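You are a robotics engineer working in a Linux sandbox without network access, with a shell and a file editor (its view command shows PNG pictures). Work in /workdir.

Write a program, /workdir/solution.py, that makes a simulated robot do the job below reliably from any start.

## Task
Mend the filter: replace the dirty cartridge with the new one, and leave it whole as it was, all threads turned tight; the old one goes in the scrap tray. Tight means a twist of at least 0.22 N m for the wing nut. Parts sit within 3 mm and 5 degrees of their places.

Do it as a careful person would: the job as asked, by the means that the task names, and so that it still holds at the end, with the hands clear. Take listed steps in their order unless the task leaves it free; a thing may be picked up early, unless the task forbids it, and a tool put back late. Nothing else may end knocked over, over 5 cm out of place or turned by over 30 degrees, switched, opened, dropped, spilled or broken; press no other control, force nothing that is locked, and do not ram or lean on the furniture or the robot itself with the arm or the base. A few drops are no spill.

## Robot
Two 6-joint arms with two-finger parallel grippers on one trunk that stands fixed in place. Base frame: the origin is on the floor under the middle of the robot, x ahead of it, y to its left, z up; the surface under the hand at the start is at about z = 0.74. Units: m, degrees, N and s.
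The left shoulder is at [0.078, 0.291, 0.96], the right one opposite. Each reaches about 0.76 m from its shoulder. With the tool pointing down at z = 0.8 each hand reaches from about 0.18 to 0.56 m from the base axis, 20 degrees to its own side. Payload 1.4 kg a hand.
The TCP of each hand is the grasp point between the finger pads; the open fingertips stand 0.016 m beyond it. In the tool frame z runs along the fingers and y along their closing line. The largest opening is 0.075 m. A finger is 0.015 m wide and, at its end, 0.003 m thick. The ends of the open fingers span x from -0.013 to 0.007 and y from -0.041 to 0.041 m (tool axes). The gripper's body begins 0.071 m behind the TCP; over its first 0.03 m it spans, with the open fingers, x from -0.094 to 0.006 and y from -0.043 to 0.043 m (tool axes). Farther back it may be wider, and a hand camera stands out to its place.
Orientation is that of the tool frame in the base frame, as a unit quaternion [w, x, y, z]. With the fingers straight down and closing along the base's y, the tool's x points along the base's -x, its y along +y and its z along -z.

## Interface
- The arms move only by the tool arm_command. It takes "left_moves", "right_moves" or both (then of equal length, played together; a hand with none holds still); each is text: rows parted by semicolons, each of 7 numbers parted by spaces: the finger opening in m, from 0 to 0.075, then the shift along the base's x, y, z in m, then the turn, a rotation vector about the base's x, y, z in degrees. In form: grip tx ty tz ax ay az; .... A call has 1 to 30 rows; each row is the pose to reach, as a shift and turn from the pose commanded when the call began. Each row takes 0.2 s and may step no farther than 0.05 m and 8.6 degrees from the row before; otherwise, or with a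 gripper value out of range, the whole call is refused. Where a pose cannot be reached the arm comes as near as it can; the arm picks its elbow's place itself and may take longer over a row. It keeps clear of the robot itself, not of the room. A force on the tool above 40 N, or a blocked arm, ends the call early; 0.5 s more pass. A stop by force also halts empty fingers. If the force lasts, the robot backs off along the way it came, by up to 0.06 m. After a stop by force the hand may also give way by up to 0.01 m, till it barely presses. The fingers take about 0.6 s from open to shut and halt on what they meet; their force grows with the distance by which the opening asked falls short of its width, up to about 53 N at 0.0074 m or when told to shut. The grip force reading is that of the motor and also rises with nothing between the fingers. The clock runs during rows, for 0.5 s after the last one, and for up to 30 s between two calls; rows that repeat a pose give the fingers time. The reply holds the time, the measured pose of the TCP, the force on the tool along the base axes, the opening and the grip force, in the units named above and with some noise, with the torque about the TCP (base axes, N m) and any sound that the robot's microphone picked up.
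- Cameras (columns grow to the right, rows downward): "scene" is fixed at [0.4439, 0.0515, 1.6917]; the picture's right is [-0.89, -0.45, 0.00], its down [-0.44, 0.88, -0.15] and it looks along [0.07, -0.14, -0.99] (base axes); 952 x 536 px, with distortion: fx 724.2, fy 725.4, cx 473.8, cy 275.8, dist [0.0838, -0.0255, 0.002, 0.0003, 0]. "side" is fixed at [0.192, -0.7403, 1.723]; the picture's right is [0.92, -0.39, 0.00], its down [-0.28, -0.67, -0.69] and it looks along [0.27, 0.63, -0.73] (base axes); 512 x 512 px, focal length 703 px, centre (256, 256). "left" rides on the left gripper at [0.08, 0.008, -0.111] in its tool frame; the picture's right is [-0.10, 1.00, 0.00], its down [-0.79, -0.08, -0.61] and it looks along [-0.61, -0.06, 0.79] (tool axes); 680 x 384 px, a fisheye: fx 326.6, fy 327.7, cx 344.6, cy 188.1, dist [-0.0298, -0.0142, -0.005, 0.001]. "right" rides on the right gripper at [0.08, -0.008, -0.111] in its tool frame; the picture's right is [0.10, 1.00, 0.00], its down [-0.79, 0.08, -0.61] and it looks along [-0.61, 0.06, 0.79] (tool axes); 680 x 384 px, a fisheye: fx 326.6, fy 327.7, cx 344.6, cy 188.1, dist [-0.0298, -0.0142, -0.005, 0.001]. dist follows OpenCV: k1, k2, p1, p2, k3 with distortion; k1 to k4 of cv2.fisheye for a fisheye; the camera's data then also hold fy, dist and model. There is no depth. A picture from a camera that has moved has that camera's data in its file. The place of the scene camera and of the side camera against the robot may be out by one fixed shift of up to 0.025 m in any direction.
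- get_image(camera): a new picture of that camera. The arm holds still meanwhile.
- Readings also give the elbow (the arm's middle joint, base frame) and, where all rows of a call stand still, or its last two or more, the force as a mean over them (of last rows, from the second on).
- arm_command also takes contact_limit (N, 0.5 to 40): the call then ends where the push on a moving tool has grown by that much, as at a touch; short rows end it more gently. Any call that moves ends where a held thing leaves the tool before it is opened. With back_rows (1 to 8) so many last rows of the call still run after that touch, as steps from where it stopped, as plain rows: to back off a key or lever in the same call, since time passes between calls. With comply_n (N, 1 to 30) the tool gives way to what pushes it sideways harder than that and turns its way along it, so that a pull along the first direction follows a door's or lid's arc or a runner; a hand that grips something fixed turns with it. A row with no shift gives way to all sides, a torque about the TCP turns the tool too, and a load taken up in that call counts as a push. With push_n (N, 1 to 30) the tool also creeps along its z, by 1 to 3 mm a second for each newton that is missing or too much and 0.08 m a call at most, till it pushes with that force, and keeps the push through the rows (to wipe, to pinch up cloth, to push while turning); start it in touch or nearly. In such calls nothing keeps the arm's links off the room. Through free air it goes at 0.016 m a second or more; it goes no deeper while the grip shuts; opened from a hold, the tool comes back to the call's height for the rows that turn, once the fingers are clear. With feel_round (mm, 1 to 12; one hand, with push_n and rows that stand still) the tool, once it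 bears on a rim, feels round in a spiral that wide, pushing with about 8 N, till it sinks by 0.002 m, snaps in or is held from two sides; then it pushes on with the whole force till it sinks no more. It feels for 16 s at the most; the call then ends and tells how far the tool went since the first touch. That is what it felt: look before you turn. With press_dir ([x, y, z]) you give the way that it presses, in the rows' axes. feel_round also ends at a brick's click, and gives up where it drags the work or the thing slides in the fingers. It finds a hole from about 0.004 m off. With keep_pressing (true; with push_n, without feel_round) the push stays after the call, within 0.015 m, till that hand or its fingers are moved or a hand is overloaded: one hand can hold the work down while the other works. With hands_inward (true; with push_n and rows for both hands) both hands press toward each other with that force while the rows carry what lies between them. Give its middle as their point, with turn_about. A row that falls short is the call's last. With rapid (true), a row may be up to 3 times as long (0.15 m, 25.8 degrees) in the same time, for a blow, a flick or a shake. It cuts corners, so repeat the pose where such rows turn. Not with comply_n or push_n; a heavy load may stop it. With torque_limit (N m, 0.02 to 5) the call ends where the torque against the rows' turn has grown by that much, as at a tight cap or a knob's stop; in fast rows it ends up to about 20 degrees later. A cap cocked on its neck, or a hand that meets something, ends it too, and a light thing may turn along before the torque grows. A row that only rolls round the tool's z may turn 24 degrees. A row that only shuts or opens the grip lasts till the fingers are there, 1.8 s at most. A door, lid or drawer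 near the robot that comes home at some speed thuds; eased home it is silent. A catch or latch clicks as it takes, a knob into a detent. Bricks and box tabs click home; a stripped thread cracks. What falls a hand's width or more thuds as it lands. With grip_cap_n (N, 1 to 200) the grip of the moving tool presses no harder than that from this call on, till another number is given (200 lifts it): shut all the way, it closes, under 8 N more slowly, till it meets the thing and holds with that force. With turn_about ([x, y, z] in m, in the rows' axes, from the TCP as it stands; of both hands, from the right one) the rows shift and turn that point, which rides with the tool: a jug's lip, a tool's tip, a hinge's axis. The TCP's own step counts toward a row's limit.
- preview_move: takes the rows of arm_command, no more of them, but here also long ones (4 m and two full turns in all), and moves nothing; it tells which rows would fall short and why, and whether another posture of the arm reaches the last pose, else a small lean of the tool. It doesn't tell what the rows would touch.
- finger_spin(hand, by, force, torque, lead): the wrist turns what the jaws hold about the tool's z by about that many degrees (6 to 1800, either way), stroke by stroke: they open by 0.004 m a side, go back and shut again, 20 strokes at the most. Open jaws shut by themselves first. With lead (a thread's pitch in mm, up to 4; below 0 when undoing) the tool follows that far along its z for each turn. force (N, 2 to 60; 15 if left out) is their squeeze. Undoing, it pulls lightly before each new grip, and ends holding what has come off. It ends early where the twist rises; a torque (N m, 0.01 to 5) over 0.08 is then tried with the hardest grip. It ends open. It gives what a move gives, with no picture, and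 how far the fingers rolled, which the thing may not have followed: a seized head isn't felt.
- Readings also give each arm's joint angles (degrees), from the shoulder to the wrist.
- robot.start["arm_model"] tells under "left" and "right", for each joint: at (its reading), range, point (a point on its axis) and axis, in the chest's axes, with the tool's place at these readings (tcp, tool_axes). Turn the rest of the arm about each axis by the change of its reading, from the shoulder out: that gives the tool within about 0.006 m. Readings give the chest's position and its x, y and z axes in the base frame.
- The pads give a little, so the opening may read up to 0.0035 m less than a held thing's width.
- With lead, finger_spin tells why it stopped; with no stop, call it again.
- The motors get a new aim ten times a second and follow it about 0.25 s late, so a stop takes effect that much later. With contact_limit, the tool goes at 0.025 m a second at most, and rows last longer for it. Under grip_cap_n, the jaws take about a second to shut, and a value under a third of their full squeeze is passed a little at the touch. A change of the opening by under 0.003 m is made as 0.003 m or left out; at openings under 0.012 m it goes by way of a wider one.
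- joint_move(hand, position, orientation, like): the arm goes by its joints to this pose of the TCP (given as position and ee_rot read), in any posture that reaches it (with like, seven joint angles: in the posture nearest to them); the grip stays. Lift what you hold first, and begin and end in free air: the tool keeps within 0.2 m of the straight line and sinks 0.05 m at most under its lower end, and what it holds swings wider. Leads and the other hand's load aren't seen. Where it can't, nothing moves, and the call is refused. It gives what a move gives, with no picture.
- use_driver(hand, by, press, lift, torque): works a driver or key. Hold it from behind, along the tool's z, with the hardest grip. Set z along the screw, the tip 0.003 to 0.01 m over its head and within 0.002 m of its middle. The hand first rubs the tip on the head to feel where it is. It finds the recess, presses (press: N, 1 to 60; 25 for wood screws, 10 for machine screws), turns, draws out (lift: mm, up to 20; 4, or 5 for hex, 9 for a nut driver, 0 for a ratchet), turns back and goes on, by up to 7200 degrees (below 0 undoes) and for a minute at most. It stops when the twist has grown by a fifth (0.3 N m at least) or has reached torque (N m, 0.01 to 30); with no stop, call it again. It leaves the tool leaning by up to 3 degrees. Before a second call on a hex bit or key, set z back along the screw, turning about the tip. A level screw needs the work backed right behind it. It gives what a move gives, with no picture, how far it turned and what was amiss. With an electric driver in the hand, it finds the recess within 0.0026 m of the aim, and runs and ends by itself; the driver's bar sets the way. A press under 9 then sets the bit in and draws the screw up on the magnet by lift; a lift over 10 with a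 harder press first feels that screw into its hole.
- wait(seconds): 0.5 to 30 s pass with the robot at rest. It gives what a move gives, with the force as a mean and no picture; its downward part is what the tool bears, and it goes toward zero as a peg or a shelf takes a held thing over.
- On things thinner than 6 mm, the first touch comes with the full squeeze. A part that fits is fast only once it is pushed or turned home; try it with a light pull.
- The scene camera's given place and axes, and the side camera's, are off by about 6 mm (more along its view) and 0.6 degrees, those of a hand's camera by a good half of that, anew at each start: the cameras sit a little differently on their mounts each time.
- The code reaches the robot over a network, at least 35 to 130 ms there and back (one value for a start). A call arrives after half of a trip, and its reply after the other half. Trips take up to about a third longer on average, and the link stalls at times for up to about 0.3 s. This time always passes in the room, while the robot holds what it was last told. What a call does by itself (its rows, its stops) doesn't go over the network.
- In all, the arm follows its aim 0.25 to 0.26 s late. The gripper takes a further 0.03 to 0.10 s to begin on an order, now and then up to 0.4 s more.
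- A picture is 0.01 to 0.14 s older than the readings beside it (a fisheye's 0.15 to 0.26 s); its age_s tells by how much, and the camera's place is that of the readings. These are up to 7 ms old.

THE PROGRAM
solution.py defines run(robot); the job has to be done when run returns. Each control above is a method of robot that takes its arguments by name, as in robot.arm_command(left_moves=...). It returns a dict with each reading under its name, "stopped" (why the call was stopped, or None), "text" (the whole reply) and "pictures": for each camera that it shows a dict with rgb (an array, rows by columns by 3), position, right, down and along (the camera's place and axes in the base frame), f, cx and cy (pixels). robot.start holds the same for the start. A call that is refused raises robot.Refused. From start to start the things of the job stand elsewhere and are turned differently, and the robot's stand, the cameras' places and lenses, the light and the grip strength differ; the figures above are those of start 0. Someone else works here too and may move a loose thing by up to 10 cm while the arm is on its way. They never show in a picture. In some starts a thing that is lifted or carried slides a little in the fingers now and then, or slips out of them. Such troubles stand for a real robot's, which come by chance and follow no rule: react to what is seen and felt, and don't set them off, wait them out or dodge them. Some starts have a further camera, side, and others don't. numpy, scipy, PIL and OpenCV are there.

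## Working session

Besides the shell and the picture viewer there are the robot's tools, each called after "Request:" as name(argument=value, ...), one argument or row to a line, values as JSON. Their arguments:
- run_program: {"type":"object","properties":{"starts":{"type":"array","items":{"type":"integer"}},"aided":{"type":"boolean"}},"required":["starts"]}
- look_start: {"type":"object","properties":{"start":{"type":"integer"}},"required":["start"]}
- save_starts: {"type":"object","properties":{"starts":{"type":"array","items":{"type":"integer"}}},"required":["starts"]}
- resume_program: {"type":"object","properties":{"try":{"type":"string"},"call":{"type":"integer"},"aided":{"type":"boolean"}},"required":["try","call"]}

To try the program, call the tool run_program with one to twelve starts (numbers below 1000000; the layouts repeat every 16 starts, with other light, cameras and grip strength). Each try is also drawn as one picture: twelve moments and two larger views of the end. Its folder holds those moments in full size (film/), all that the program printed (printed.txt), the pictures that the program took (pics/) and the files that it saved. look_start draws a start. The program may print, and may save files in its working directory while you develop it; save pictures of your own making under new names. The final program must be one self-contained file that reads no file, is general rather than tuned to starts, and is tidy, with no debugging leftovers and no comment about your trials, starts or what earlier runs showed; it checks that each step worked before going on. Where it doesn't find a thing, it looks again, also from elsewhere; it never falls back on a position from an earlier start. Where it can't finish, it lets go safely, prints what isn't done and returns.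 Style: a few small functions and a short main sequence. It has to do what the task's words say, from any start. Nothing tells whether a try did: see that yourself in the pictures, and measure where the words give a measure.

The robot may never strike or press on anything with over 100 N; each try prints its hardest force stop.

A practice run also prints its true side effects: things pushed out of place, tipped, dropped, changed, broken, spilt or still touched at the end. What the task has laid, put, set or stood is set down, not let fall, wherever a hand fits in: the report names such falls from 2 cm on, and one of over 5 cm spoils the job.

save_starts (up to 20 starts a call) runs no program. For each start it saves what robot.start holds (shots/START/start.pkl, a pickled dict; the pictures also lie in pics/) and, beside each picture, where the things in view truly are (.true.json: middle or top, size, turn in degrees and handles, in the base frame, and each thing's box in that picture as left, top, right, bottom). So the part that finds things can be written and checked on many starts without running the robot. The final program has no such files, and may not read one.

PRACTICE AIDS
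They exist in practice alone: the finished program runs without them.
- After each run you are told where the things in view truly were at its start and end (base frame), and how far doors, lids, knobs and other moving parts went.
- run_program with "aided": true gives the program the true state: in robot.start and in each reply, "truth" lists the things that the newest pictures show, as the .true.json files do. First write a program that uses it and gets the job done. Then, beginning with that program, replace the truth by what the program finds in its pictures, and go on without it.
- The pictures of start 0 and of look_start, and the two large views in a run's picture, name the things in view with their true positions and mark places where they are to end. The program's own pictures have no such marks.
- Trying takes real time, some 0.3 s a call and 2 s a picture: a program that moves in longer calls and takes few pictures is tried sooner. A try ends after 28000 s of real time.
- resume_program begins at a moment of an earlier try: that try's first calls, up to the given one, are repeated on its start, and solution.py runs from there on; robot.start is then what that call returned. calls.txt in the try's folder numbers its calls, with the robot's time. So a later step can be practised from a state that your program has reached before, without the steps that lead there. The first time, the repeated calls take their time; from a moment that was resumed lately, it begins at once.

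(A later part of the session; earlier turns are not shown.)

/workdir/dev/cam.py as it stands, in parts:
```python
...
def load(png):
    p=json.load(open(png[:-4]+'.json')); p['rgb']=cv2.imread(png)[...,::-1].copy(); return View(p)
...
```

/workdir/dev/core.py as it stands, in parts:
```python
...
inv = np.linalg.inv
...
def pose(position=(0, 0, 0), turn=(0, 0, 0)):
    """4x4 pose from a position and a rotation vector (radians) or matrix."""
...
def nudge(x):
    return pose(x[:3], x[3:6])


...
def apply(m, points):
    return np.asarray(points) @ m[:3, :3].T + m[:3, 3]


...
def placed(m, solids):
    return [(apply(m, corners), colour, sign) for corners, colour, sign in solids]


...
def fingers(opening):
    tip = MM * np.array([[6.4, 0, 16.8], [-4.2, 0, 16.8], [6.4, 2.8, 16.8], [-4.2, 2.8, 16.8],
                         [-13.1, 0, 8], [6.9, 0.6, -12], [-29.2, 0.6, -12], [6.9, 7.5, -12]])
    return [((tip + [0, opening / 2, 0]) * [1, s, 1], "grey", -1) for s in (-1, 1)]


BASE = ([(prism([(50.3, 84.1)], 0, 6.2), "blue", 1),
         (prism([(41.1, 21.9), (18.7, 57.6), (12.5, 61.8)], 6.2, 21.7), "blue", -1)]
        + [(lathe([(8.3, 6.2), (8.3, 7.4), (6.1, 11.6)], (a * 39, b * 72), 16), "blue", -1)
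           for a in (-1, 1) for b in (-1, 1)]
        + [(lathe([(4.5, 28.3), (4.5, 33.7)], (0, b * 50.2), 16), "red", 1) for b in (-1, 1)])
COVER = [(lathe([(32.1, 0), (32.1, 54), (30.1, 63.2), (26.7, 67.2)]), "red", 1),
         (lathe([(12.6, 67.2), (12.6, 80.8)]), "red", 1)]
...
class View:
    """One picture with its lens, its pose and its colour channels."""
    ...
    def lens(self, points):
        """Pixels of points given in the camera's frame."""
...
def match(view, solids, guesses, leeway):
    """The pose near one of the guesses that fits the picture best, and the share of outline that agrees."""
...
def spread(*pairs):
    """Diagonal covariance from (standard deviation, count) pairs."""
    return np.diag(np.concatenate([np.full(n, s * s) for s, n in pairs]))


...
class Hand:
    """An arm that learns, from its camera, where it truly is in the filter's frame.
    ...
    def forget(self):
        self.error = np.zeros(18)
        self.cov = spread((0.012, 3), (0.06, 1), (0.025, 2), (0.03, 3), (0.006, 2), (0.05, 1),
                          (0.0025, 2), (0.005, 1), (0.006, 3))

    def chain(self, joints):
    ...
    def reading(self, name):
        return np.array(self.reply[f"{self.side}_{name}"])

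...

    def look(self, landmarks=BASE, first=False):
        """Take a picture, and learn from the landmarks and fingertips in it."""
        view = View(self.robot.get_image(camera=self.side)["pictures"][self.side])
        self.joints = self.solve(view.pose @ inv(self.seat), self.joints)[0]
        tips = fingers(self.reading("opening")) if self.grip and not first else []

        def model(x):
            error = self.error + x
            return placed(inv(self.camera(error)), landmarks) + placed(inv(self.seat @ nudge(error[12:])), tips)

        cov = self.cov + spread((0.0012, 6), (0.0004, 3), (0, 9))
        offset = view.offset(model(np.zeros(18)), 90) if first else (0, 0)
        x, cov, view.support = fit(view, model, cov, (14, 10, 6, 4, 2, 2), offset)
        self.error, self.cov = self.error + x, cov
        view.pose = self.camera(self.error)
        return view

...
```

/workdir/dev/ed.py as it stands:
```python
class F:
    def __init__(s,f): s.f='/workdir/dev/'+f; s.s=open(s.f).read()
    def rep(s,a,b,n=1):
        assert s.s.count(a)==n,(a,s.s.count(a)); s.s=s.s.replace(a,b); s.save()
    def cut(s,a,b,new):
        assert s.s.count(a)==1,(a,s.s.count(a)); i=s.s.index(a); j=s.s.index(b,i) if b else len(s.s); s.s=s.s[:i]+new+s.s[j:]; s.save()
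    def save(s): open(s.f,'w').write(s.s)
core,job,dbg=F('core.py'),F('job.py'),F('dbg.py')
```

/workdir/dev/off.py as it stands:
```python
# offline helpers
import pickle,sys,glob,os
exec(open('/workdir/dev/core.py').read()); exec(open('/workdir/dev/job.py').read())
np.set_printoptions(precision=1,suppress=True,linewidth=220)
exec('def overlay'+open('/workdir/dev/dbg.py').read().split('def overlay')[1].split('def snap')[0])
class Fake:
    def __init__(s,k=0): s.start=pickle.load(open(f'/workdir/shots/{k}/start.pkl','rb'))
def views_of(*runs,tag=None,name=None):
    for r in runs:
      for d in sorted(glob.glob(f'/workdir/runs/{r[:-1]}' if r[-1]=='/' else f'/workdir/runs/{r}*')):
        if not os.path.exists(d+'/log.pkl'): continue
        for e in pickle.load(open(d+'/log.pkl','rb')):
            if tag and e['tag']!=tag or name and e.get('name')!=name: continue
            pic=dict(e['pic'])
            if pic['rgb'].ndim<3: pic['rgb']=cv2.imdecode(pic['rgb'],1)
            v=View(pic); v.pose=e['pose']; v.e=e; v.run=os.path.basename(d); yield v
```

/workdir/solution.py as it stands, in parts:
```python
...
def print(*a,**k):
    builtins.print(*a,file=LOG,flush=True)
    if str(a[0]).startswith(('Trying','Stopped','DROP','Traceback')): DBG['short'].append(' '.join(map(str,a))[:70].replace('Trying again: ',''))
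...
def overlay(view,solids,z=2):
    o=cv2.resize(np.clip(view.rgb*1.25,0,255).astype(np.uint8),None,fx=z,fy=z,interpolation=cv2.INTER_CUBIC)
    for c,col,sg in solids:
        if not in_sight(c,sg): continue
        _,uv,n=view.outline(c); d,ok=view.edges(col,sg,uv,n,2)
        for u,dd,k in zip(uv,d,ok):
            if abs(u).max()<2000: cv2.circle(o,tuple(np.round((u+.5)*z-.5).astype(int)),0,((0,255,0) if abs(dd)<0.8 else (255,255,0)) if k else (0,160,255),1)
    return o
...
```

```bash
cd /workdir/runs/021_start64; grep -E "^(STEP|DROP|Trying|Stopped)" log.txt | cut -c1-140 | uniq -c | head -40; awk '/^STEP 11/,0' log.txt | cut -c1-200 | head -60; grep -h preview ../021_start*/log.txt | cut -c12-330 | sed 's/^[0-9 ]*//' | sort | uniq -c | sort -rn | head -12
```

```text
      1 STEP 0 find the filter call 0 t 0
      1 STEP 1 sight the right hand call 4 t 5
      1 STEP 2 sight the left hand call 18 t 22
      1 STEP 3 find the new cartridge call 35 t 48
      1 STEP 4 take off the wing nut call 38 t 55
      1 Trying again: the wing nut does not come off.
      1 Trying again: the wing nut is not to be seen on the stud.
      5 Trying again: the wing nut does not come off.
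      1 Trying again: the wing nut is not to be seen on the stud.
      1 STEP 5 take off the cover call 3378 t 2543
      1 DROP cover [  3.  -8. 158.]
      1 Trying again: the cover is not in the fingers.
      1 STEP 6 take off the spring call 3520 t 2620
      1 Trying again: the spring is not in the fingers.
      1 STEP 7 put the dirty cartridge in the scrap tray call 3626 t 2675
      1 DROP dirty cartridge [  30. -138.   60.]
      1 Trying again: the held thing left the tool.
      9 Trying again: the dirty cartridge is no longer where it was.
      1 Trying the other hand: the dirty cartridge did not get to its place.
      1 STEP 8 fit the new cartridge call 4018 t 2965
      1 STEP 9 fit the spring call 4110 t 3010
      1 STEP 10 fit the cover call 4202 t 3056
      1 STEP 11 fit the wing nut call 4309 t 3110
      1 STEP 12 tighten the wing nut call 4400 t 3159
      6 Trying again: the wing nut is not to be seen on the stud.
      1 Trying again: the wing nut does not come tight.
      1 Trying again: the wing nut is not to be seen on the stud.
     10 Trying again: the left hand has no room for the wing nut.
      1 Trying the other hand: the wing nut did not get to its place.
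      1 Trying again: the right hand has no room for the wing nut.
      1 Trying again: the wing nut does not come tight.
      1 Stopped: the wing nut did not get to its place. Not done: tighten the wing nut.
STEP 11 fit the wing nut call 4309 t 3110
  [4312] spot wing nut [-113.2   31.9   -1.6] yaw -34 tilt 0.4 share [0.67] marks 0.34 true [-114.0, 32.0, 10.0, -123.0, 0] err [ 0.7 -0.  -1.6] 
     # 4313 preview_move ['every row is in reach']
  [4313] chose [(0, 0)] at [-116.6   34.1   19. ] y-h 2 pitch 22 roll 0 w 39 room 21
  [4317] spot wing nut [-113.2   32.3   -1.4] yaw -34 tilt 0.4 share [0.68] marks 0.36 true [-114.0, 32.0, 10.0, -123.0, 0] err [ 0.7  0.3 -1.4] 
  [4333] hold wing nut [-112.8   35.2   11. ] yaw -32 tilt 0.7 share [0.62, 0.62] marks 0.36 true [-113.0, 35.0, 23.0, -124.0, 0] err [ 0.1  0.2 -2. ] moved [ 0.9  2.4  0.1 -0.7  0.2 -1. ] open 38.6 F
     via [[-118, 35, 78], [-78, 22, 78], [-78, 22, 162], [-3, -4, 162], [-3, -4, 165]] dz [-7.   2.6 -2.5  4.2  2.6]
  [4339] hold wing nut [  1.7   0.7 147.8] yaw 20 tilt 0.3 share [0.61, 0.61] marks 0.20 true [3.0, 3.0, 159.0, -72.0, 2] err [-1.3 -2.2 -1.2] moved [-0.3  0.1  0.5  0.2  0.5  0.1] open 38.6 F[ 2.5 -1
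  [4351] hold wing nut [  1.2   2.3 126.1] yaw 20 tilt 0.6 share [0.61, 0.61] marks 0.23 true [3.0, 4.0, 137.0, -72.0, 2] err [-1.9 -1.6 -0.9] moved [ 0.2 -0.  -0.3  0.3  0.2  0. ] open 38.6 F[ 1.5 -0
  [4356] hold wing nut [ -0.9  -0.3 135.4] yaw 19 tilt 0.4 share [0.61, 0.61] marks 0.23 true [1.0, 2.0, 146.0, -72.0, 1] err [-1.9 -2.2 -0.6] moved [0.  0.  0.  0.1 0.1 0.3] open 38.6 F[ 1.8 -1.2  0.
  [4364] hold wing nut [  1.    0.3 125.8] yaw 20 tilt 0.5 share [0.62, 0.62] marks 0.23 true [2.0, 2.0, 137.0, -72.0, 1] err [-1.  -1.6 -1.2] moved [-0.  -0.1  0.1  0.3  0.4 -0. ] open 38.6 F[ 4.1 -3
  [4367] hold wing nut [  0.1   1.2 136.5] yaw 20 tilt 0.3 share [0.61, 0.61] marks 0.22 true [1.0, 3.0, 148.0, -72.0, 1] err [-0.8 -1.8 -1.5] moved [-0.   0.   0.   0.   0.2  0.1] open 38.6 F[-2.6  1
  [4375] hold wing nut [  2.2   0.7 125.8] yaw 19 tilt 0.2 share [0.62, 0.61] marks 0.23 true [3.0, 2.0, 137.0, -72.0, 1] err [-0.9 -1.3 -1.2] moved [ 0.  -0.   0.1  0.1  0.2  0.1] open 38.6 F[ 2.2 -0
  [4379] hold wing nut [ -0.3  -1.  136.4] yaw 20 tilt 0.5 share [0.61, 0.61] marks 0.22 true [1.0, -0.0, 148.0, -71.0, 1] err [-1.2 -1.  -1.6] moved [ 0.  -0.  -0.   0.   0.3 -0. ] open 38.6 F[ 1.5 -
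  [4392] hold wing nut [ -0.4  -0.8 117.4] yaw 19 tilt 0.3 share [0.58, 0.58] marks 0.26 true [0.0, -0.0, 129.0, -72.0, 0] err [-0.4 -0.8 -1.6] moved [ 0.4  0.3 -0.1 -0.4 -0.2  0.9] open 38.6 F[ 2.2 -
  [4398] let go wing nut at [  8.4   3.7 118.1] tilt 1.5
  [4400] spot wing nut [  0.8   1.2 117.1] yaw 91 tilt 0.8 share [0.46, 0.2, 0.18, 0.17] marks 0.19 true [0.0, -0.0, 128.0, -179.0, 0] err [ 0.8  1.3 -0.9] 
STEP 12 tighten the wing nut call 4400 t 3159
  [4402] spot wing nut [  0.9   1.2 117.1] yaw 91 tilt 1.1 share [0.51] marks 0.23 true [0.0, -0.0, 128.0, -179.0, 0] err [ 1.   1.4 -0.9] 
  [4408] nut wing nut [  0.    0.  117.5] yaw 88 tilt 0.0 share [0.44] marks 0.28 true [0.0, -0.0, 128.0, 179.0, 0] err [ 0.   0.  -0.5] 
     stroke -1 lead 0 False missed open 59.7 F[ 0.4 -0.2 -0.3] Tz 0.00
  [4414] nut wing nut [  0.    0.  117.6] yaw 86 tilt 0.0 share [0.43] marks 0.30 true [0.0, -0.0, 128.0, 177.0, 0] err [ 0.   0.  -0.4] 
     stroke -1 lead 0 False missed open 59.7 F[-2.   2.1 -0.8] Tz -0.03
  [4420] nut wing nut [  0.    0.  117.7] yaw 83 tilt 0.0 share [0.45] marks 0.30 true [0.0, -0.0, 128.0, 174.0, 0] err [ 0.   0.  -0.3] 
     stroke -1 lead 0 False missed open 59.7 F[ 0.1 -0.4  0. ] Tz 0.01
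  [4427] nut wing nut [  0.    0.  117.7] yaw 81 tilt 0.0 share [0.44] marks 0.31 true [0.0, -0.0, 128.0, 172.0, 0] err [ 0.   0.  -0.3] 
     stroke -1 lead 0 False missed open 60.2 F[ 2.5 -1.4  0.1] Tz -0.03
  [4435] nut wing nut [  0.    0.  117.7] yaw 78 tilt 0.0 share [0.44] marks 0.30 true [0.0, -0.0, 128.0, 170.0, 0] err [ 0.   0.  -0.3] 
     stroke -1 lead 0 False missed open 59.7 F[ 1.5 -0.9  0.4] Tz 0.01
  [4441] nut wing nut [  0.    0.  117.8] yaw 75 tilt 0.0 share [0.44] marks 0.32 true [0.0, -0.0, 128.0, 166.0, 0] err [ 0.   0.  -0.2] 
     stroke -1 lead 0 False missed open 59.9 F[-2.3  0.  -0.3] Tz -0.01
  [4448] nut wing nut [  0.    0.  117.8] yaw 73 tilt 0.0 share [0.44] marks 0.30 true [0.0, -0.0, 128.0, 164.0, 0] err [ 0.   0.  -0.2] 
     stroke -1 lead 0 False missed open 59.9 F[-1.4  0.  -0.5] Tz -0.03
  [4454] nut wing nut [  0.    0.  117.8] yaw 70 tilt 0.0 share [0.45] marks 0.29 true [0.0, -0.0, 128.0, 161.0, 0] err [ 0.   0.  -0.2] 
     stroke -1 lead 0 False missed open 59.7 F[-2.6 -0.2 -0.2] Tz 0.03
  [4462] nut wing nut [  0.    0.  117.7] yaw 68 tilt 0.0 share [0.47] marks 0.29 true [0.0, -0.0, 128.0, 159.0, 0] err [ 0.   0.  -0.3] 
     stroke -1 lead 0 False missed open 60.2 F[ 0.8 -1.4 -0.7] Tz 0.04
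  [4468] nut wing nut [  0.    0.  117.7] yaw 65 tilt 0.0 share [0.42] marks 0.29 true [0.0, -0.0, 128.0, 156.0, 0] err [ 0.   0.  -0.3] 
     stroke -1 lead 0 False missed open 59.4 F[-0.9  1.5 -0.5] Tz 0.03
  [4474] nut wing nut [  0.    0.  117.7] yaw 63 tilt 0.0 share [0.45] marks 0.27 true [0.0, -0.0, 128.0, 154.0, 0] err [ 0.   0.  -0.3] 
     stroke -1 lead 0 False missed open 59.7 F[-0.1  0.3 -2. ] Tz 0.03
  [4483] nut wing nut [  0.    0.  117.7] yaw 61 tilt 0.0 share [0.44] marks 0.26 true [0.0, -0.0, 128.0, 152.0, 0] err [ 0.   0.  -0.3] 
     stroke -1 lead 0 False missed open 59.7 F[ 1.2 -0.9  2.1] Tz 0.00
  [4490] nut wing nut [  0.    0.  117.6] yaw 59 tilt 0.0 share [0.45] marks 0.25 true [0.0, -0.0, 128.0, 150.0, 0] err [ 0.   0.  -0.4] 
     stroke -1 lead 0 False missed open 59.7 F[-1.1  0.6 -0.2] Tz 0.00
  [4499] nut wing nut [  0.    0.  117.7] yaw 57 tilt 0.0 share [0.44] marks 0.24 true [0.0, -0.0, 128.0, 148.0, 0] err [ 0.   0.  -0.3] 
     stroke -1 lead 0 False missed open 59.7 F[ 1.4 -0.2  1.5] Tz 0.03
  [4505] nut wing nut [  0.    0.  117.6] yaw 55 tilt 0.0 share [0.44] marks 0.24 true [0.0, -0.0, 128.0, 146.0, 0] err [ 0.   0.  -0.4] 
     stroke -1 lead 0 False missed open 59.7 F[ 1.7 -1.3 -0.1] Tz -0.04
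  [4514] nut wing nut [  0.    0.  117.5] yaw 53 tilt 0.0 share [0.45] marks 0.24 true [0.0, -0.0, 128.0, 144.0, 0] err [ 0.   0.  -0.5] 
     stroke -1 lead 0 False missed open 60.2 F[-1.9  1.1 -0.8] Tz 0.01
  [4521] nut wing nut [  0.    0.  117.6] yaw 51 tilt 0.0 share [0.43] marks 0.24 true [0.0, -0.0, 128.0, 142.0, 0] err [ 0.   0.  -0.4] 
     stroke -1 lead 0 False missed open 60.2 F[ 0.4  0.2 -0.5] Tz 0.01
  [4529] nut wing nut [  0.    0.  117.5] yaw 48 tilt 0.0 share [0.45] marks 0.22 true [0.0, -0.0, 128.0, 139.0, 0] err [ 0.   0.  -0.5] 
     stroke -1 lead 0 False missed open 59.7 F[-2.6  0.6 -0.3] Tz -0.02
  [4536] nut wing nut [  0.    0.  117.5] yaw 46 tilt 0.0 share [0.48] marks 0.22 true [0.0, -0.0, 128.0, 136.0, 0] err [ 0.   0.  -0.5] 
     stroke -1 lead 0 False missed open 59.4 F[ 0.  -0.9 -0.5] Tz -0.01
  [4544] nut wing nut [  0.    0.  117.4] yaw 44 tilt 0.0 share [0.45] marks 0.22 true [0.0, -0.0, 128.0, 134.0, 0] err [ 0.   0.  -0.6] 
     stroke -1 lead 0 False missed open 60.5 F[-0.7  0.2 -0.5] Tz 0.03
  [4551] nut wing nut [  0.    0.  117.5] yaw 41 tilt 0.0 share [0.47] marks 0.21 true [0.0, -0.0, 128.0, 132.0, 0] err [ 0.   0.  -0.5] 
    310 preview_move ['every row is in reach']
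      1 preview_move ['left hand would fall short: row 1, 2, 3, 4 (row 1: joint 6 at its end (1 is at the shoulder); short by 0.065 m and 138.0 degrees; another posture of the arm reaches the last pose)']
      1 preview_move ['left hand would fall short: row 1, 2, 3, 4 (row 1: joint 6 at its end (1 is at the shoulder); short by 0.063 m and 135.0 degrees; another posture of the arm reaches the last pose)']
      1 preview_move ['left hand would fall short: row 1, 2, 3, 4 (row 1: joint 6 at its end (1 is at the shoulder); short by 0.061 m and 144.0 degrees; another posture of the arm reaches the last pose)']
      1 preview_move ['left hand would fall short: row 1, 2, 3, 4 (row 1: joint 6 at its end (1 is at the shoulder); short by 0.027 m and 144.0 degrees; another posture of the arm reaches the last pose)']
      1 preview_move ['left hand would fall short: row 1, 2, 3, 4 (row 1: joint 4 at its end (1 is at the shoulder); short by 0.077 m and 153.0 degrees; another posture of the arm reaches the last pose)']
      1 preview_move ["left hand would fall short: row 2 (row 2: the arm would meet the robot's body; short by 0.015 m and 0.0 degrees; another posture of the arm reaches the last pose)"]
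      1 preview_move ["left hand would fall short: row 2 (row 2: the arm would meet the robot's body; short by 0.014 m and 0.0 degrees; another posture of the arm reaches the last pose)"]
```

```bash
cd /workdir/runs/021_start64; awk '/^STEP 1 /,/^STEP 5/' log.txt | cut -c1-170 | head -50; grep -c "missed" ../0{18,19,20,21}_start*/log.txt | grep -v ":0" | tr '\n' ' '; ls d00* d01* | head -20
```

```text
STEP 1 sight the right hand call 4 t 5
  calibrated [-0.   0.6  0.5  1.5 -0.2  1.1] [10.9 10.7  5.1] [-0.1 -0.  -0.6] [ 3.4 -1.4 -1.3] [ 0.  -0.3  0.2] 0.52
STEP 2 sight the left hand call 18 t 22
  calibrated [ 0.3 -0.5  0.4  6.4  1.   2.3] [ 33.9   5.7 -12.3] [-0.1 -0.4  0.7] [3.3 2.8 5. ] [-1.7 -0.6  0.8] 0.42
STEP 3 find the new cartridge call 35 t 48
  [38] spot new cartridge [ 61.6 118.3   0.2] yaw -0 tilt 0.1 share [0.41, 0.38, 0.01] marks 0.42 true [62.0, 118.0, 22.0, -121.0, 0] err [-0.4  0.3  0.2] 
STEP 4 take off the wing nut call 38 t 55
  [41] spot wing nut [  0.1  -0.1 109.3] yaw 1 tilt 0.4 share [0.28, 0.28, 0.21, 0.19] marks 0.26 true [0.0, -0.0, 121.0, -90.0, 0] err [ 0.  -0.1 -1.7] 
  [44] nut wing nut [  0.    0.  110.2] yaw 163 tilt 0.0 share [0.26] marks 0.10 true [0.0, -0.0, 121.0, -90.0, 0] err [ 0.   0.  -0.8] 
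  [49] nut wing nut [  0.    0.  109.5] yaw 64 tilt 0.0 share [0.33] marks 0.19 true [0.0, -0.0, 121.0, -25.0, 0] err [ 0.   0.  -1.5] 
     stroke 1 lead 6 False missed open 59.9 F[-0.9  0.2  0.7] Tz 0.01
  [52] nut wing nut [  0.   0. 110.] yaw 76 tilt 0.0 share [0.33] marks 0.24 true [0.0, -0.0, 121.0, -25.0, 0] err [ 0.  0. -1.] 
  [58] nut wing nut [  0.    0.  109.6] yaw 73 tilt 0.0 share [0.32] marks 0.22 true [0.0, -0.0, 121.0, -16.0, 0] err [ 0.   0.  -1.4] 
     stroke 1 lead 6 False missed open 59.9 F[ 0.6 -0.8  0.5] Tz 0.01
  [64] nut wing nut [  0.    0.  109.8] yaw 73 tilt 0.0 share [0.29] marks 0.26 true [0.0, -0.0, 121.0, -15.0, 0] err [ 0.   0.  -1.2] 
     stroke 1 lead 0 False missed open 59.9 F[-2.8  0.9 -0.2] Tz 0.01
  [70] nut wing nut [  0.    0.  110.2] yaw 73 tilt 0.0 share [0.31] marks 0.28 true [0.0, -0.0, 121.0, -15.0, 0] err [ 0.   0.  -0.8] 
     stroke 1 lead 0 False missed open 59.9 F[ 0.7 -1.1 -0.7] Tz -0.03
  [79] nut wing nut [  0.    0.  110.3] yaw 70 tilt 0.0 share [0.34] marks 0.29 true [0.0, -0.0, 121.0, -19.0, 0] err [ 0.   0.  -0.7] 
     stroke 1 lead 0 False missed open 60.2 F[-1.3  0.6  0.1] Tz -0.04
  [85] nut wing nut [  0.    0.  110.2] yaw 67 tilt 0.0 share [0.33] marks 0.26 true [0.0, -0.0, 121.0, -22.0, 0] err [ 0.   0.  -0.8] 
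     stroke 1 lead 0 False missed open 59.7 F[-1.6  1.6 -0.1] Tz -0.02
  [92] nut wing nut [  0.    0.  110.4] yaw 66 tilt 0.0 share [0.32] marks 0.27 true [0.0, -0.0, 121.0, -22.0, 0] err [ 0.   0.  -0.6] 
     stroke 1 lead 0 False missed open 60.2 F[-3.2  0.9 -0.6] Tz -0.02
  [99] nut wing nut [  0.    0.  110.3] yaw 65 tilt 0.0 share [0.32] marks 0.26 true [0.0, -0.0, 121.0, -25.0, 0] err [ 0.   0.  -0.7] 
     stroke 1 lead 0 False missed open 60.2 F[-3.7  2.6  0.3] Tz 0.00
  [108] nut wing nut [  0.    0.  110.6] yaw 64 tilt 0.0 share [0.32] marks 0.27 true [0.0, -0.0, 121.0, -25.0, 0] err [ 0.   0.  -0.4] 
     stroke 1 lead 0 False missed open 59.9 F[-1.6  0.6 -0.3] Tz 0.01
  [115] nut wing nut [  0.    0.  110.6] yaw 63 tilt 0.0 share [0.32] marks 0.27 true [0.0, -0.0, 121.0, -25.0, 0] err [ 0.   0.  -0.4] 
     stroke 1 lead 0 False missed open 59.7 F[-0.5  0.3 -0.6] Tz 0.01
  [120] nut wing nut [  0.    0.  110.6] yaw 61 tilt 0.0 share [0.32] marks 0.26 true [0.0, -0.0, 121.0, -28.0, 0] err [ 0.   0.  -0.4] 
     stroke 1 lead 0 False missed open 59.9 F[ 0.2  0.2 -2. ] Tz 0.00
  [127] nut wing nut [  0.    0.  110.5] yaw 60 tilt 0.0 share [0.33] marks 0.25 true [0.0, -0.0, 121.0, -29.0, 0] err [ 0.   0.  -0.5] 
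     stroke 1 lead 0 False missed open 59.7 F[ 3.  -2.5  1.3] Tz -0.01
  [135] nut wing nut [  0.    0.  110.4] yaw 59 tilt 0.0 share [0.32] marks 0.25 true [0.0, -0.0, 121.0, -29.0, 0] err [ 0.   0.  -0.6] 
     stroke 1 lead 0 False missed open 60.2 F[0.2 0.  0.1] Tz 0.03
  [141] nut wing nut [  0.    0.  110.4] yaw 58 tilt 0.0 share [0.31] marks 0.25 true [0.0, -0.0, 121.0, -31.0, 0] err [ 0.   0.  -0.6] 
     stroke 1 lead 0 False missed open 59.9 F[-1.5  0.5 -0.3] Tz -0.03
  [150] nut wing nut [  0.    0.  110.6] yaw 58 tilt 0.0 share [0.32] marks 0.25 true [0.0, -0.0, 121.0, -31.0, 0] err [ 0.   0.  -0.4] 
     stroke 1 lead 0 False missed open 60.5 F[-0.6  0.7 -0.1] Tz -0.04
  [157] nut wing nut [  0.    0.  110.6] yaw 58 tilt 0.0 share [0.31] marks 0.24 true [0.0, -0.0, 121.0, -31.0, 0] err [ 0.   0.  -0.4] 
     stroke 1 lead 0 False missed open 60.5 F[-2.6  2.1 -1.8] Tz -0.02
  [163] nut wing nut [  0.    0.  110.6] yaw 56 tilt 0.0 share [0.35] marks 0.25 true [0.0, -0.0, 121.0, -33.0, 0] err [ 0.   0.  -0.4] 
     stroke 1 lead 0 False missed open 59.9 F[ 0.1 -0.7  0.2] Tz 0.02
  [169] nut wing nut [  0.    0.  110.5] yaw 54 tilt 0.0 share [0.31] marks 0.24 true [0.0, -0.0, 121.0, -35.0, 0] err [ 0.   0.  -0.5] 
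     stroke 1 lead 0 False missed open 60.2 F[ 0.7 -1.2 -0.4] Tz 0.04
  [177] nut wing nut [  0.    0.  110.5] yaw 52 tilt 0.0 share [0.3] marks 0.25 true [0.0, -0.0, 121.0, -37.0, 0] err [ 0.   0.  -0.5] 
     stroke 1 lead 0 False missed open 60.2 F[-1.3  1.3 -0.1] Tz 0.01
  [185] nut wing nut [  0.    0.  110.6] yaw 50 tilt 0.0 share [0.35] marks 0.23 true [0.0, -0.0, 121.0, -39.0, 0] err [ 0.   0.  -0.4] 
     stroke 1 lead 0 False missed open 59.7 F[ 0.8 -1.   1. ] Tz 0.01
../019_start46/log.txt:2 ../021_start58/log.txt:2 ../021_start64/log.txt:750 ../021_start67/log.txt:1 d0004_tray.jpg
d0018_cal.jpg
d0035_cal.jpg
d0038_spot_new.jpg
d0041_spot_wing.jpg
d0044_nut_wing.jpg
d0064_nut_wing.jpg
d0092_nut_wing.jpg
d0150_nut_wing.jpg
d0177_nut_wing.jpg
```

```bash
cd /workdir/runs/021_start64; cat > /tmp/f6.py <<'E'
exec(open('/workdir/dev/off.py').read())
d='/workdir/runs/021_start64/'
class R: start=pickle.load(open(d+'start.pkl','rb')); Refused=ValueError
h=Hand(R,'left'); h.__dict__.update(pickle.load(open(d+'ck4.pkl','rb'))[2][0])
ims=[]
for v in views_of('021_start64/'):
    if v.e['n'] in (38,44,64,177):
        op=0.075 if v.e['n']<42 else 0.06
        sol=placed(inv(v.pose),BASE+placed(pose((0,0,0.03)),COVER))+placed(inv(h.seat@nudge(h.error[12:])),fingers(op))
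        ims.append(overlay(v,sol,2)[0:620,330:1030])
    if v.e['n']>200: break
cv2.imwrite('/tmp/m.png',np.vstack([np.hstack(ims[:2]),np.hstack(ims[2:])])[...,::-1])
E
python3 /tmp/f6.py; grep -h -A1 "^STEP 2" ../0{18,19,20,21}_start*/log.txt | grep calibr | cut -c13-130 | awk 'NR%3==0' | head -20
```

```text
 [ 0.2 -0.2  0.7  1.6  2.5 -3.9] [-7.  -3.5  2.8] [ 0.3 -0.4 -1.3] [-0.2 -3.3 -5.5] [-0.3  0.2 -0. ] 0.53
 [ 0.1  0.   0.7  2.1 -0.5 -1. ] [7.1 9.6 3.4] [-0.2 -0.1  0.8] [-0.1 -3.1  3. ] [-0.4  0.1  0.3] 0.51
 [ 0.2  0.   1.   2.3 -0.2  0.8] [13.1  6.   3.3] [ 0.  -0.2  0.1] [-0.5 -3.7  1. ] [-0.   0.1  0.3] 0.56
 [ 0.1 -0.   0.4 -2.8 -0.7 -1.2] [ 6.2 10.2  4.4] [ 0.1 -0.2  0.5] [-0.9  2.3  4.1] [-0.2  0.4  0.3] 0.52
 [ 0.1 -0.1  0.4 -4.4  0.5 -0. ] [-2.  18.8  6.9] [-0.2 -0.1  0.6] [-0.3 -0.5 -2.2] [-0.3  0.2  0.2] 0.55
 [ 0.2  0.   0.7 -0.  -0.2 -1. ] [-4.4 -3.7  4.5] [ 0.1 -0.2 -0.2] [-0.7 -3.  -6.5] [-0.   0.1  0.4] 0.55
 [ 0.  -0.   0.7  4.4  0.4  1.2] [37.  11.1  0. ] [ 0.  -0.2  0.7] [-1.6 -1.8 -2.5] [-0.3 -0.1  0.1] 0.56
 [ 0.2  0.3  0.6  2.3  0.9 -1.8] [ 5.4 -1.7  4.3] [ 0.2 -0.1 -0.3] [-3.  -1.9 -1.4] [-0.1  0.4  0.3] 0.58
 [ 0.2 -0.1  0.4 -2.9  2.2  0.6] [-22.5 -10.9   5.2] [-0.1 -0.2  1. ] [ 0.1 -3.3  4.8] [-0.5 -0.2 -0.1] 0.57
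 [ 0.2  0.1  0.5  0.5 -1.3 -0.5] [-1.6 -2.9  4.3] [ 0.1 -0.1  0.3] [ 0.5 -1.5  2.1] [-0.   0.5  0.2] 0.56
 [ 0.   0.1  0.8  2.2  0.8 -1. ] [20.7 10.2  3.1] [ 0.2 -0.2  0.6] [0.9 1.8 1.6] [-0.2  0.4  0.3] 0.53
 [ 0.2 -0.2  0.7 -1.   0.1 -0.3] [3.9 0.8 4.5] [-0.1 -0.2  0.5] [ 0.1  1.1 -4.4] [-0.6  0.1 -0.2] 0.54
 [ 0.2 -0.1  0.5  1.   2.  -2.6] [  8.3 -10.3   2.7] [ 0.1 -0.2 -0.4] [ 0.2 -1.6 -4.8] [-0.1 -0.   0.2] 0.54
 [ 0.   0.1  0.7  2.4  0.9 -0.9] [21.7  9.9  2.6] [ 0.2 -0.2  0.5] [1.1 1.8 1.7] [-0.2  0.3  0.3] 0.53
 [ 0.3 -0.5  0.4  6.4  1.   2.3] [ 33.9   5.7 -12.3] [-0.1 -0.4  0.7] [3.3 2.8 5. ] [-1.7 -0.6  0.8] 0.42
 [ 0.2  0.1  0.7  2.4  0.9 -2. ] [ 16.9 -20.3   3.6] [ 0.1 -0.1 -0.1] [ 4.  -3.6 10.3] [-0.3  0.2  0.2] 0.55
```

View /tmp/m.png

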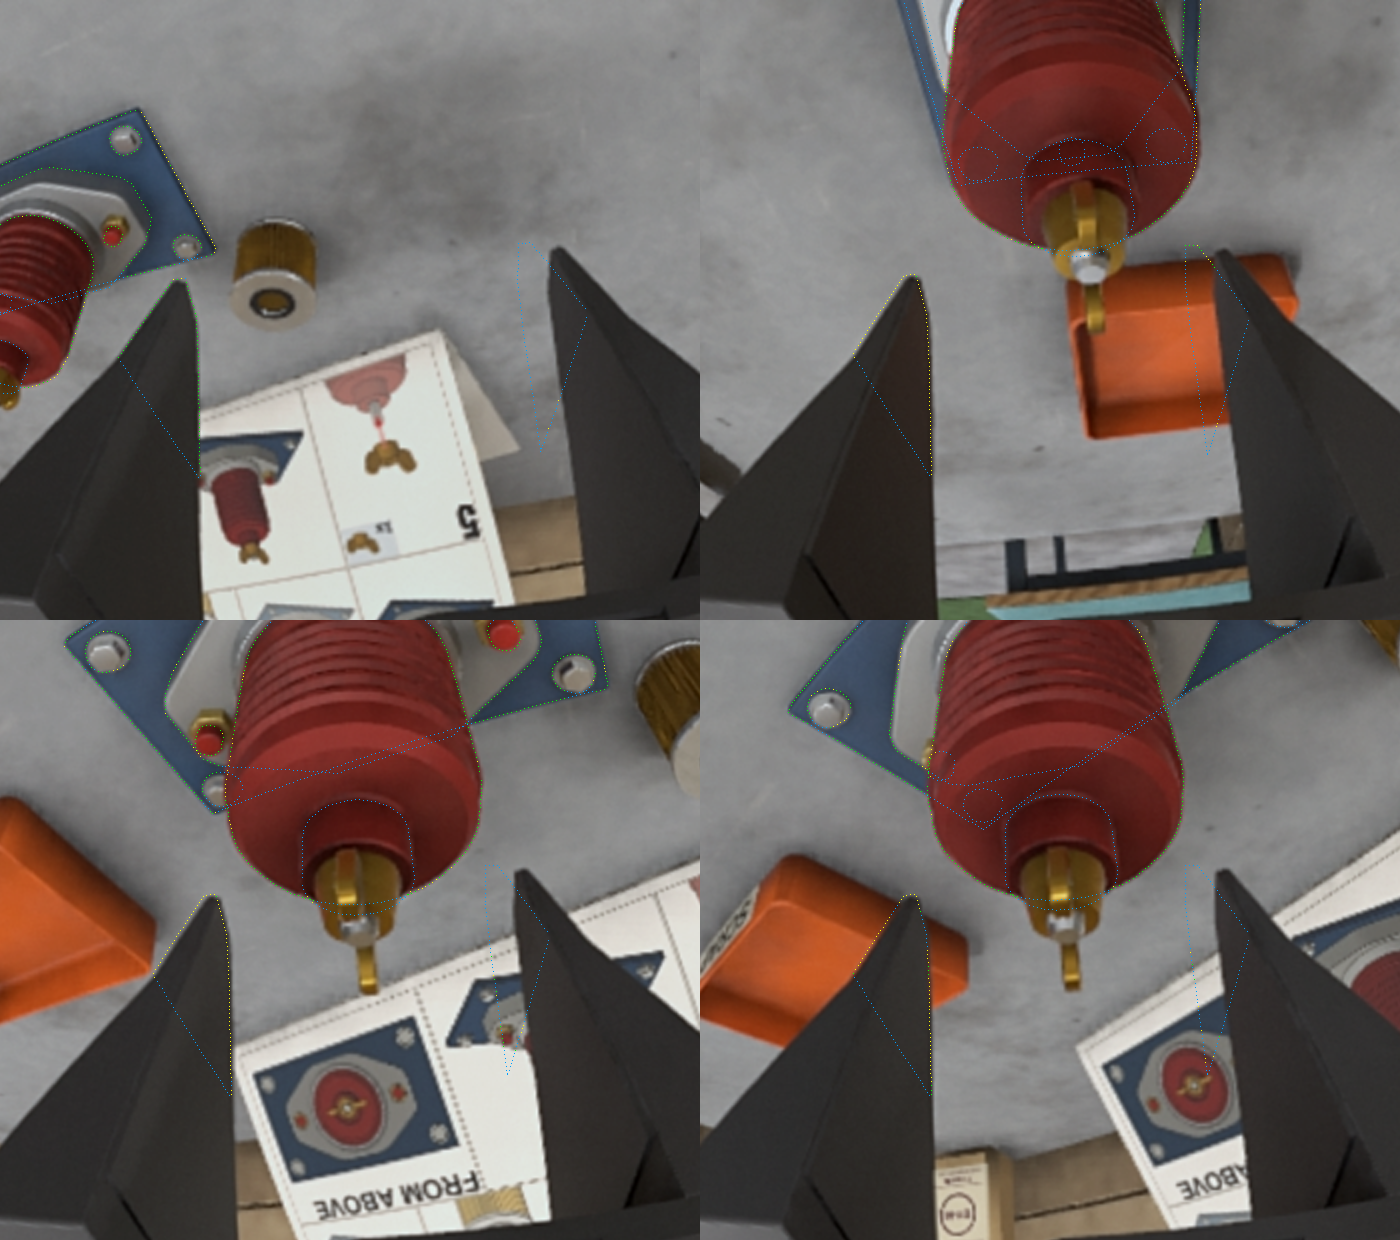

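```bash
cd /workdir/runs; cat > /tmp/f7.py <<'E'
exec(open('/workdir/dev/off.py').read())
import time
done=set(); out=[]
for d in sorted(glob.glob('/workdir/runs/01[789]_start*')+glob.glob('/workdir/runs/02*_start*')):
    k=int(d.split('start')[1])
    if k in done or not os.path.exists(d+'/ck4.pkl'): continue
    done.add(k)
    class R: start=pickle.load(open(d+'/start.pkl','rb')); Refused=ValueError
    ck=pickle.load(open(d+'/ck4.pkl','rb'))
    for i,side in enumerate(('left','right')):
        h=Hand(R,side); err=ck[2][i]['error']; v=View(R.start['pictures'][side]); tips=fingers(h.reading('opening'))
        t0=time.time()
        shifts=itertools.product((-0.006,-0.003,0,0.003,0.006),(-0.006,-0.003,0,0.003,0.006),(-0.012,-0.006,0,0.006,0.012))
        tool,share=match(v,tips,[v.pose@inv(h.seat@pose(s)) for s in shifts],lambda _:spread((0.003,3),(0.003,3)))
        e=(inv(h.seat)@inv(tool)@v.pose)[:3,3]
        P=np.vstack([c for c,_,_ in tips])
        a=v.lens(apply(inv(h.seat@pose(e)),P)); b=v.lens(apply(inv(h.seat@nudge(err[12:])),P)); z=v.lens(apply(inv(h.seat),P))
        out.append([k,i,share*100,np.abs(a-b).max(),np.abs(z-a).max(),*(e*1000),time.time()-t0])
out=np.array(out); print(len(out)); print(np.percentile(out[:,2:],[0,5,50,95,100],axis=0)); print(out[(out[:,3]>2)|(out[:,2]<45)]); print(out[:,5:8].std(0))
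E
python3 /tmp/f7.py
```

```text
80
[[48.   0.1  1.5 -5.7 -5.9 -6.9  0.2]
 [49.3  0.3  2.9 -3.1 -3.9 -6.   0.2]
 [57.8  0.7  7.9  0.1 -0.6  1.   0.2]
 [63.4  1.2 15.7  4.1  3.1  8.2  0.4]
 [64.3 22.3 22.3  4.6  4.7 17.8  0.5]]
[[64.   0.  53.7 22.3 22.3 -1.9  4.3 17.8  0.4]]
[2.2 2.2 4.6]
```

```bash
cd /workdir/dev; python3 - <<'E'
exec(open('/workdir/dev/ed.py').read())
core.rep('''        self.cov = spread((0.012, 3), (0.06, 1), (0.025, 2), (0.03, 3), (0.006, 2), (0.05, 1),
                          (0.0025, 2), (0.005, 1), (0.006, 3))
''','''        self.cov = spread((0.012, 3), (0.06, 1), (0.025, 2), (0.03, 3), (0.006, 2), (0.05, 1), (0.002, 3), (0.006, 3))
''')
core.rep('''    def look(self, landmarks=BASE, first=False):
''','''    def seat_camera(self, view):
        """Find how far the camera sits from its nominal seat, by the fingertips in its picture."""
        across, along = np.linspace(-0.009, 0.009, 7), np.linspace(-0.018, 0.018, 7)
        tools = [view.pose @ inv(self.seat @ pose(d)) for d in itertools.product(across, across, along)]
        tool, _ = match(view, fingers(self.reading("opening")), tools, lambda _: spread((0.003, 6)))
        self.error[12:15] = (inv(tool @ self.seat) @ view.pose)[:3, 3]

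    def look(self, landmarks=BASE, first=False):
''')
core.rep('''        tips = fingers(self.reading("opening")) if self.grip and not first else []
''','''        tips = fingers(self.reading("opening")) if self.grip and not first else []
        if first:
            self.seat_camera(view)
''')
E
cd /workdir/runs; awk '/^STEP 7/,/^STEP 8/' 021_start64/log.txt | grep -v preview | cut -c1-170 | sed -n 8,22p; echo; grep -E "^(STEP|DROP|Trying|Stopped)" 021_start66/log.txt | cut -c1-140 | uniq -c | tail -20;  grep -E "^(STEP|DROP|Trying|Stopped)" 021_start6[570]/log.txt | cut -c10-140 | uniq -c | grep -v STEP
```

```text
DROP dirty cartridge [  30. -138.   60.]
Trying again: the held thing left the tool.
  [3699] spot dirty cartridge [  34.3 -122.7   -0. ] yaw -0 tilt 0.1 share [0.56, 0.45, 0.38, 0.36] marks 0.53 true [35.0, -121.0, 22.0, -106.0, 0] err [-0.7 -1.7 -0. ] 
  [3702] tray (array([  51., -227.,    4.]), 0) [50.0, -230.0, 16.0, -90.0, 0]
  [3703] chose [(0, 9)] at [  34.  -126.9   30.8] y-h 60 pitch 34 roll -0 w 46 room 9
  [3707] spot dirty cartridge [  12.4 -103.7   22.1] yaw 0 tilt 89.9 share [0.48, 0.3, 0.25, 0.18] marks 0.33 true [35.0, -121.0, 22.0, -106.0, 0] err [-0.6 17.5  0.1] 
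  [3708] chose [(2, 0)] at [  34.4 -107.6   23.3] y-h 63 pitch 28 roll 0 w 44 room 4
  [3714] spot dirty cartridge [   8.9 -136.8   45. ] yaw -1 tilt 88.8 share [0.3, 0.21, 0.19, 0.19] marks 0.34 true [35.0, -121.0, 22.0, -106.0, 0] err [ -4.1 -16.1  23.4
Trying again: the dirty cartridge is no longer where it was.
  [3718] spot dirty cartridge [  34.7 -121.2   -0.1] yaw -2 tilt 0.1 share [0.58, 0.43, 0.42, 0.36] marks 0.57 true [35.0, -121.0, 22.0, -106.0, 0] err [-0.3 -0.2 -0.1] 
  [3720] tray (array([  50., -227.,    4.]), 0) [50.0, -230.0, 16.0, -90.0, 0]
  [3721] chose [(0, 9)] at [  34.4 -125.4   30.7] y-h 60 pitch 34 roll -0 w 46 room 10
  [3725] spot dirty cartridge [  12.3 -102.9   22. ] yaw 1 tilt 90.1 share [0.47, 0.26, 0.25, 0.2] marks 0.35 true [35.0, -121.0, 22.0, -106.0, 0] err [-0.7 18.4 -0.1] 
  [3726] chose [(1, 13)] at [  30.8 -103.2   24.2] y-h -27 pitch 12 roll 14 w 46 room 0
  [3732] spot dirty cartridge None share [0.19, 0.17, 0.15, 0.11] marks 0.39 true [35.0, -121.0, 22.0, -106.0, 0] UNSURE

      1 Trying again: the held thing left the tool.
      1 STEP 6 take off the spring call 392 t 421
      1 STEP 7 put the dirty cartridge in the scrap tray call 463 t 471
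      1 DROP dirty cartridge [  40. -185.   59.]
      1 Trying again: the held thing left the tool.
      1 Trying again: the right hand has no room for the dirty cartridge.
      1 STEP 8 fit the new cartridge call 610 t 578
      1 STEP 9 fit the spring call 697 t 642
      1 STEP 10 fit the cover call 767 t 700
      1 DROP cover [-81. -12. 100.]
      1 Trying again: the held thing left the tool.
      1 Trying again: stopped in row 7 (left hand): the held thing left the tool; the commanded pose is now the measured one.
      1 STEP 11 fit the wing nut call 1184 t 1185
      3 Trying again: the fingers do not get down beside the wing nut.
      1 Trying again: the wing nut is not in the fingers.
      1 Trying again: the fingers do not get down beside the wing nut.
      3 Trying again: the left hand has no room for the wing nut.
      1 Trying the other hand: the wing nut did not get to its place.
     10 Trying again: the right hand has no room for the wing nut.
      1 Stopped: the wing nut did not get to its place. Not done: fit the wing nut; tighten the wing nut.
      1 60/log.txt:DROP cover [-37. -15. 144.]
      1 60/log.txt:Trying again: the held thing left the tool.
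      1 60/log.txt:DROP new cartridge [ -0.  46. 139.]
      1 60/log.txt:Trying again: the held thing left the tool.
      1 60/log.txt:DROP cover [-135.  -52.   58.]
      1 60/log.txt:Trying again: the held thing left the tool.
      1 60/log.txt:Trying again: the cover does not get down.
      1 65/log.txt:DROP cover [-37. -16. 140.]
      1 65/log.txt:Trying again: the held thing left the tool.
      1 65/log.txt:DROP dirty cartridge [ 14. -72.  97.]
      1 65/log.txt:Trying again: the held thing left the tool.
      1 65/log.txt:DROP new cartridge [ 15.  65. 142.]
      1 65/log.txt:Trying again: the held thing left the tool.
      1 65/log.txt:Trying the other hand: the new cartridge is not to be seen.
      1 65/log.txt:Stopped: the new cartridge is not to be seen. Not done: fit the new cartridge; fit the spring; fit the cover; fit the wi
      1 67/log.txt:DROP cover [-100.  -38.   58.]
      1 67/log.txt:Trying again: the held thing left the tool.
      1 67/log.txt:DROP dirty cartridge [ 21. -94.  62.]
      1 67/log.txt:Trying again: the held thing left the tool.
      1 67/log.txt:Trying again: the fingers missed the dirty cartridge, or caught more than it.
      3 67/log.txt:Trying again: the dirty cartridge is no longer where it was.
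      1 67/log.txt:Trying again: the right hand has no room for the dirty cartridge.
      1 67/log.txt:DROP new cartridge [-41.  55. 142.]
      1 67/log.txt:Trying again: the held thing left the tool.
```

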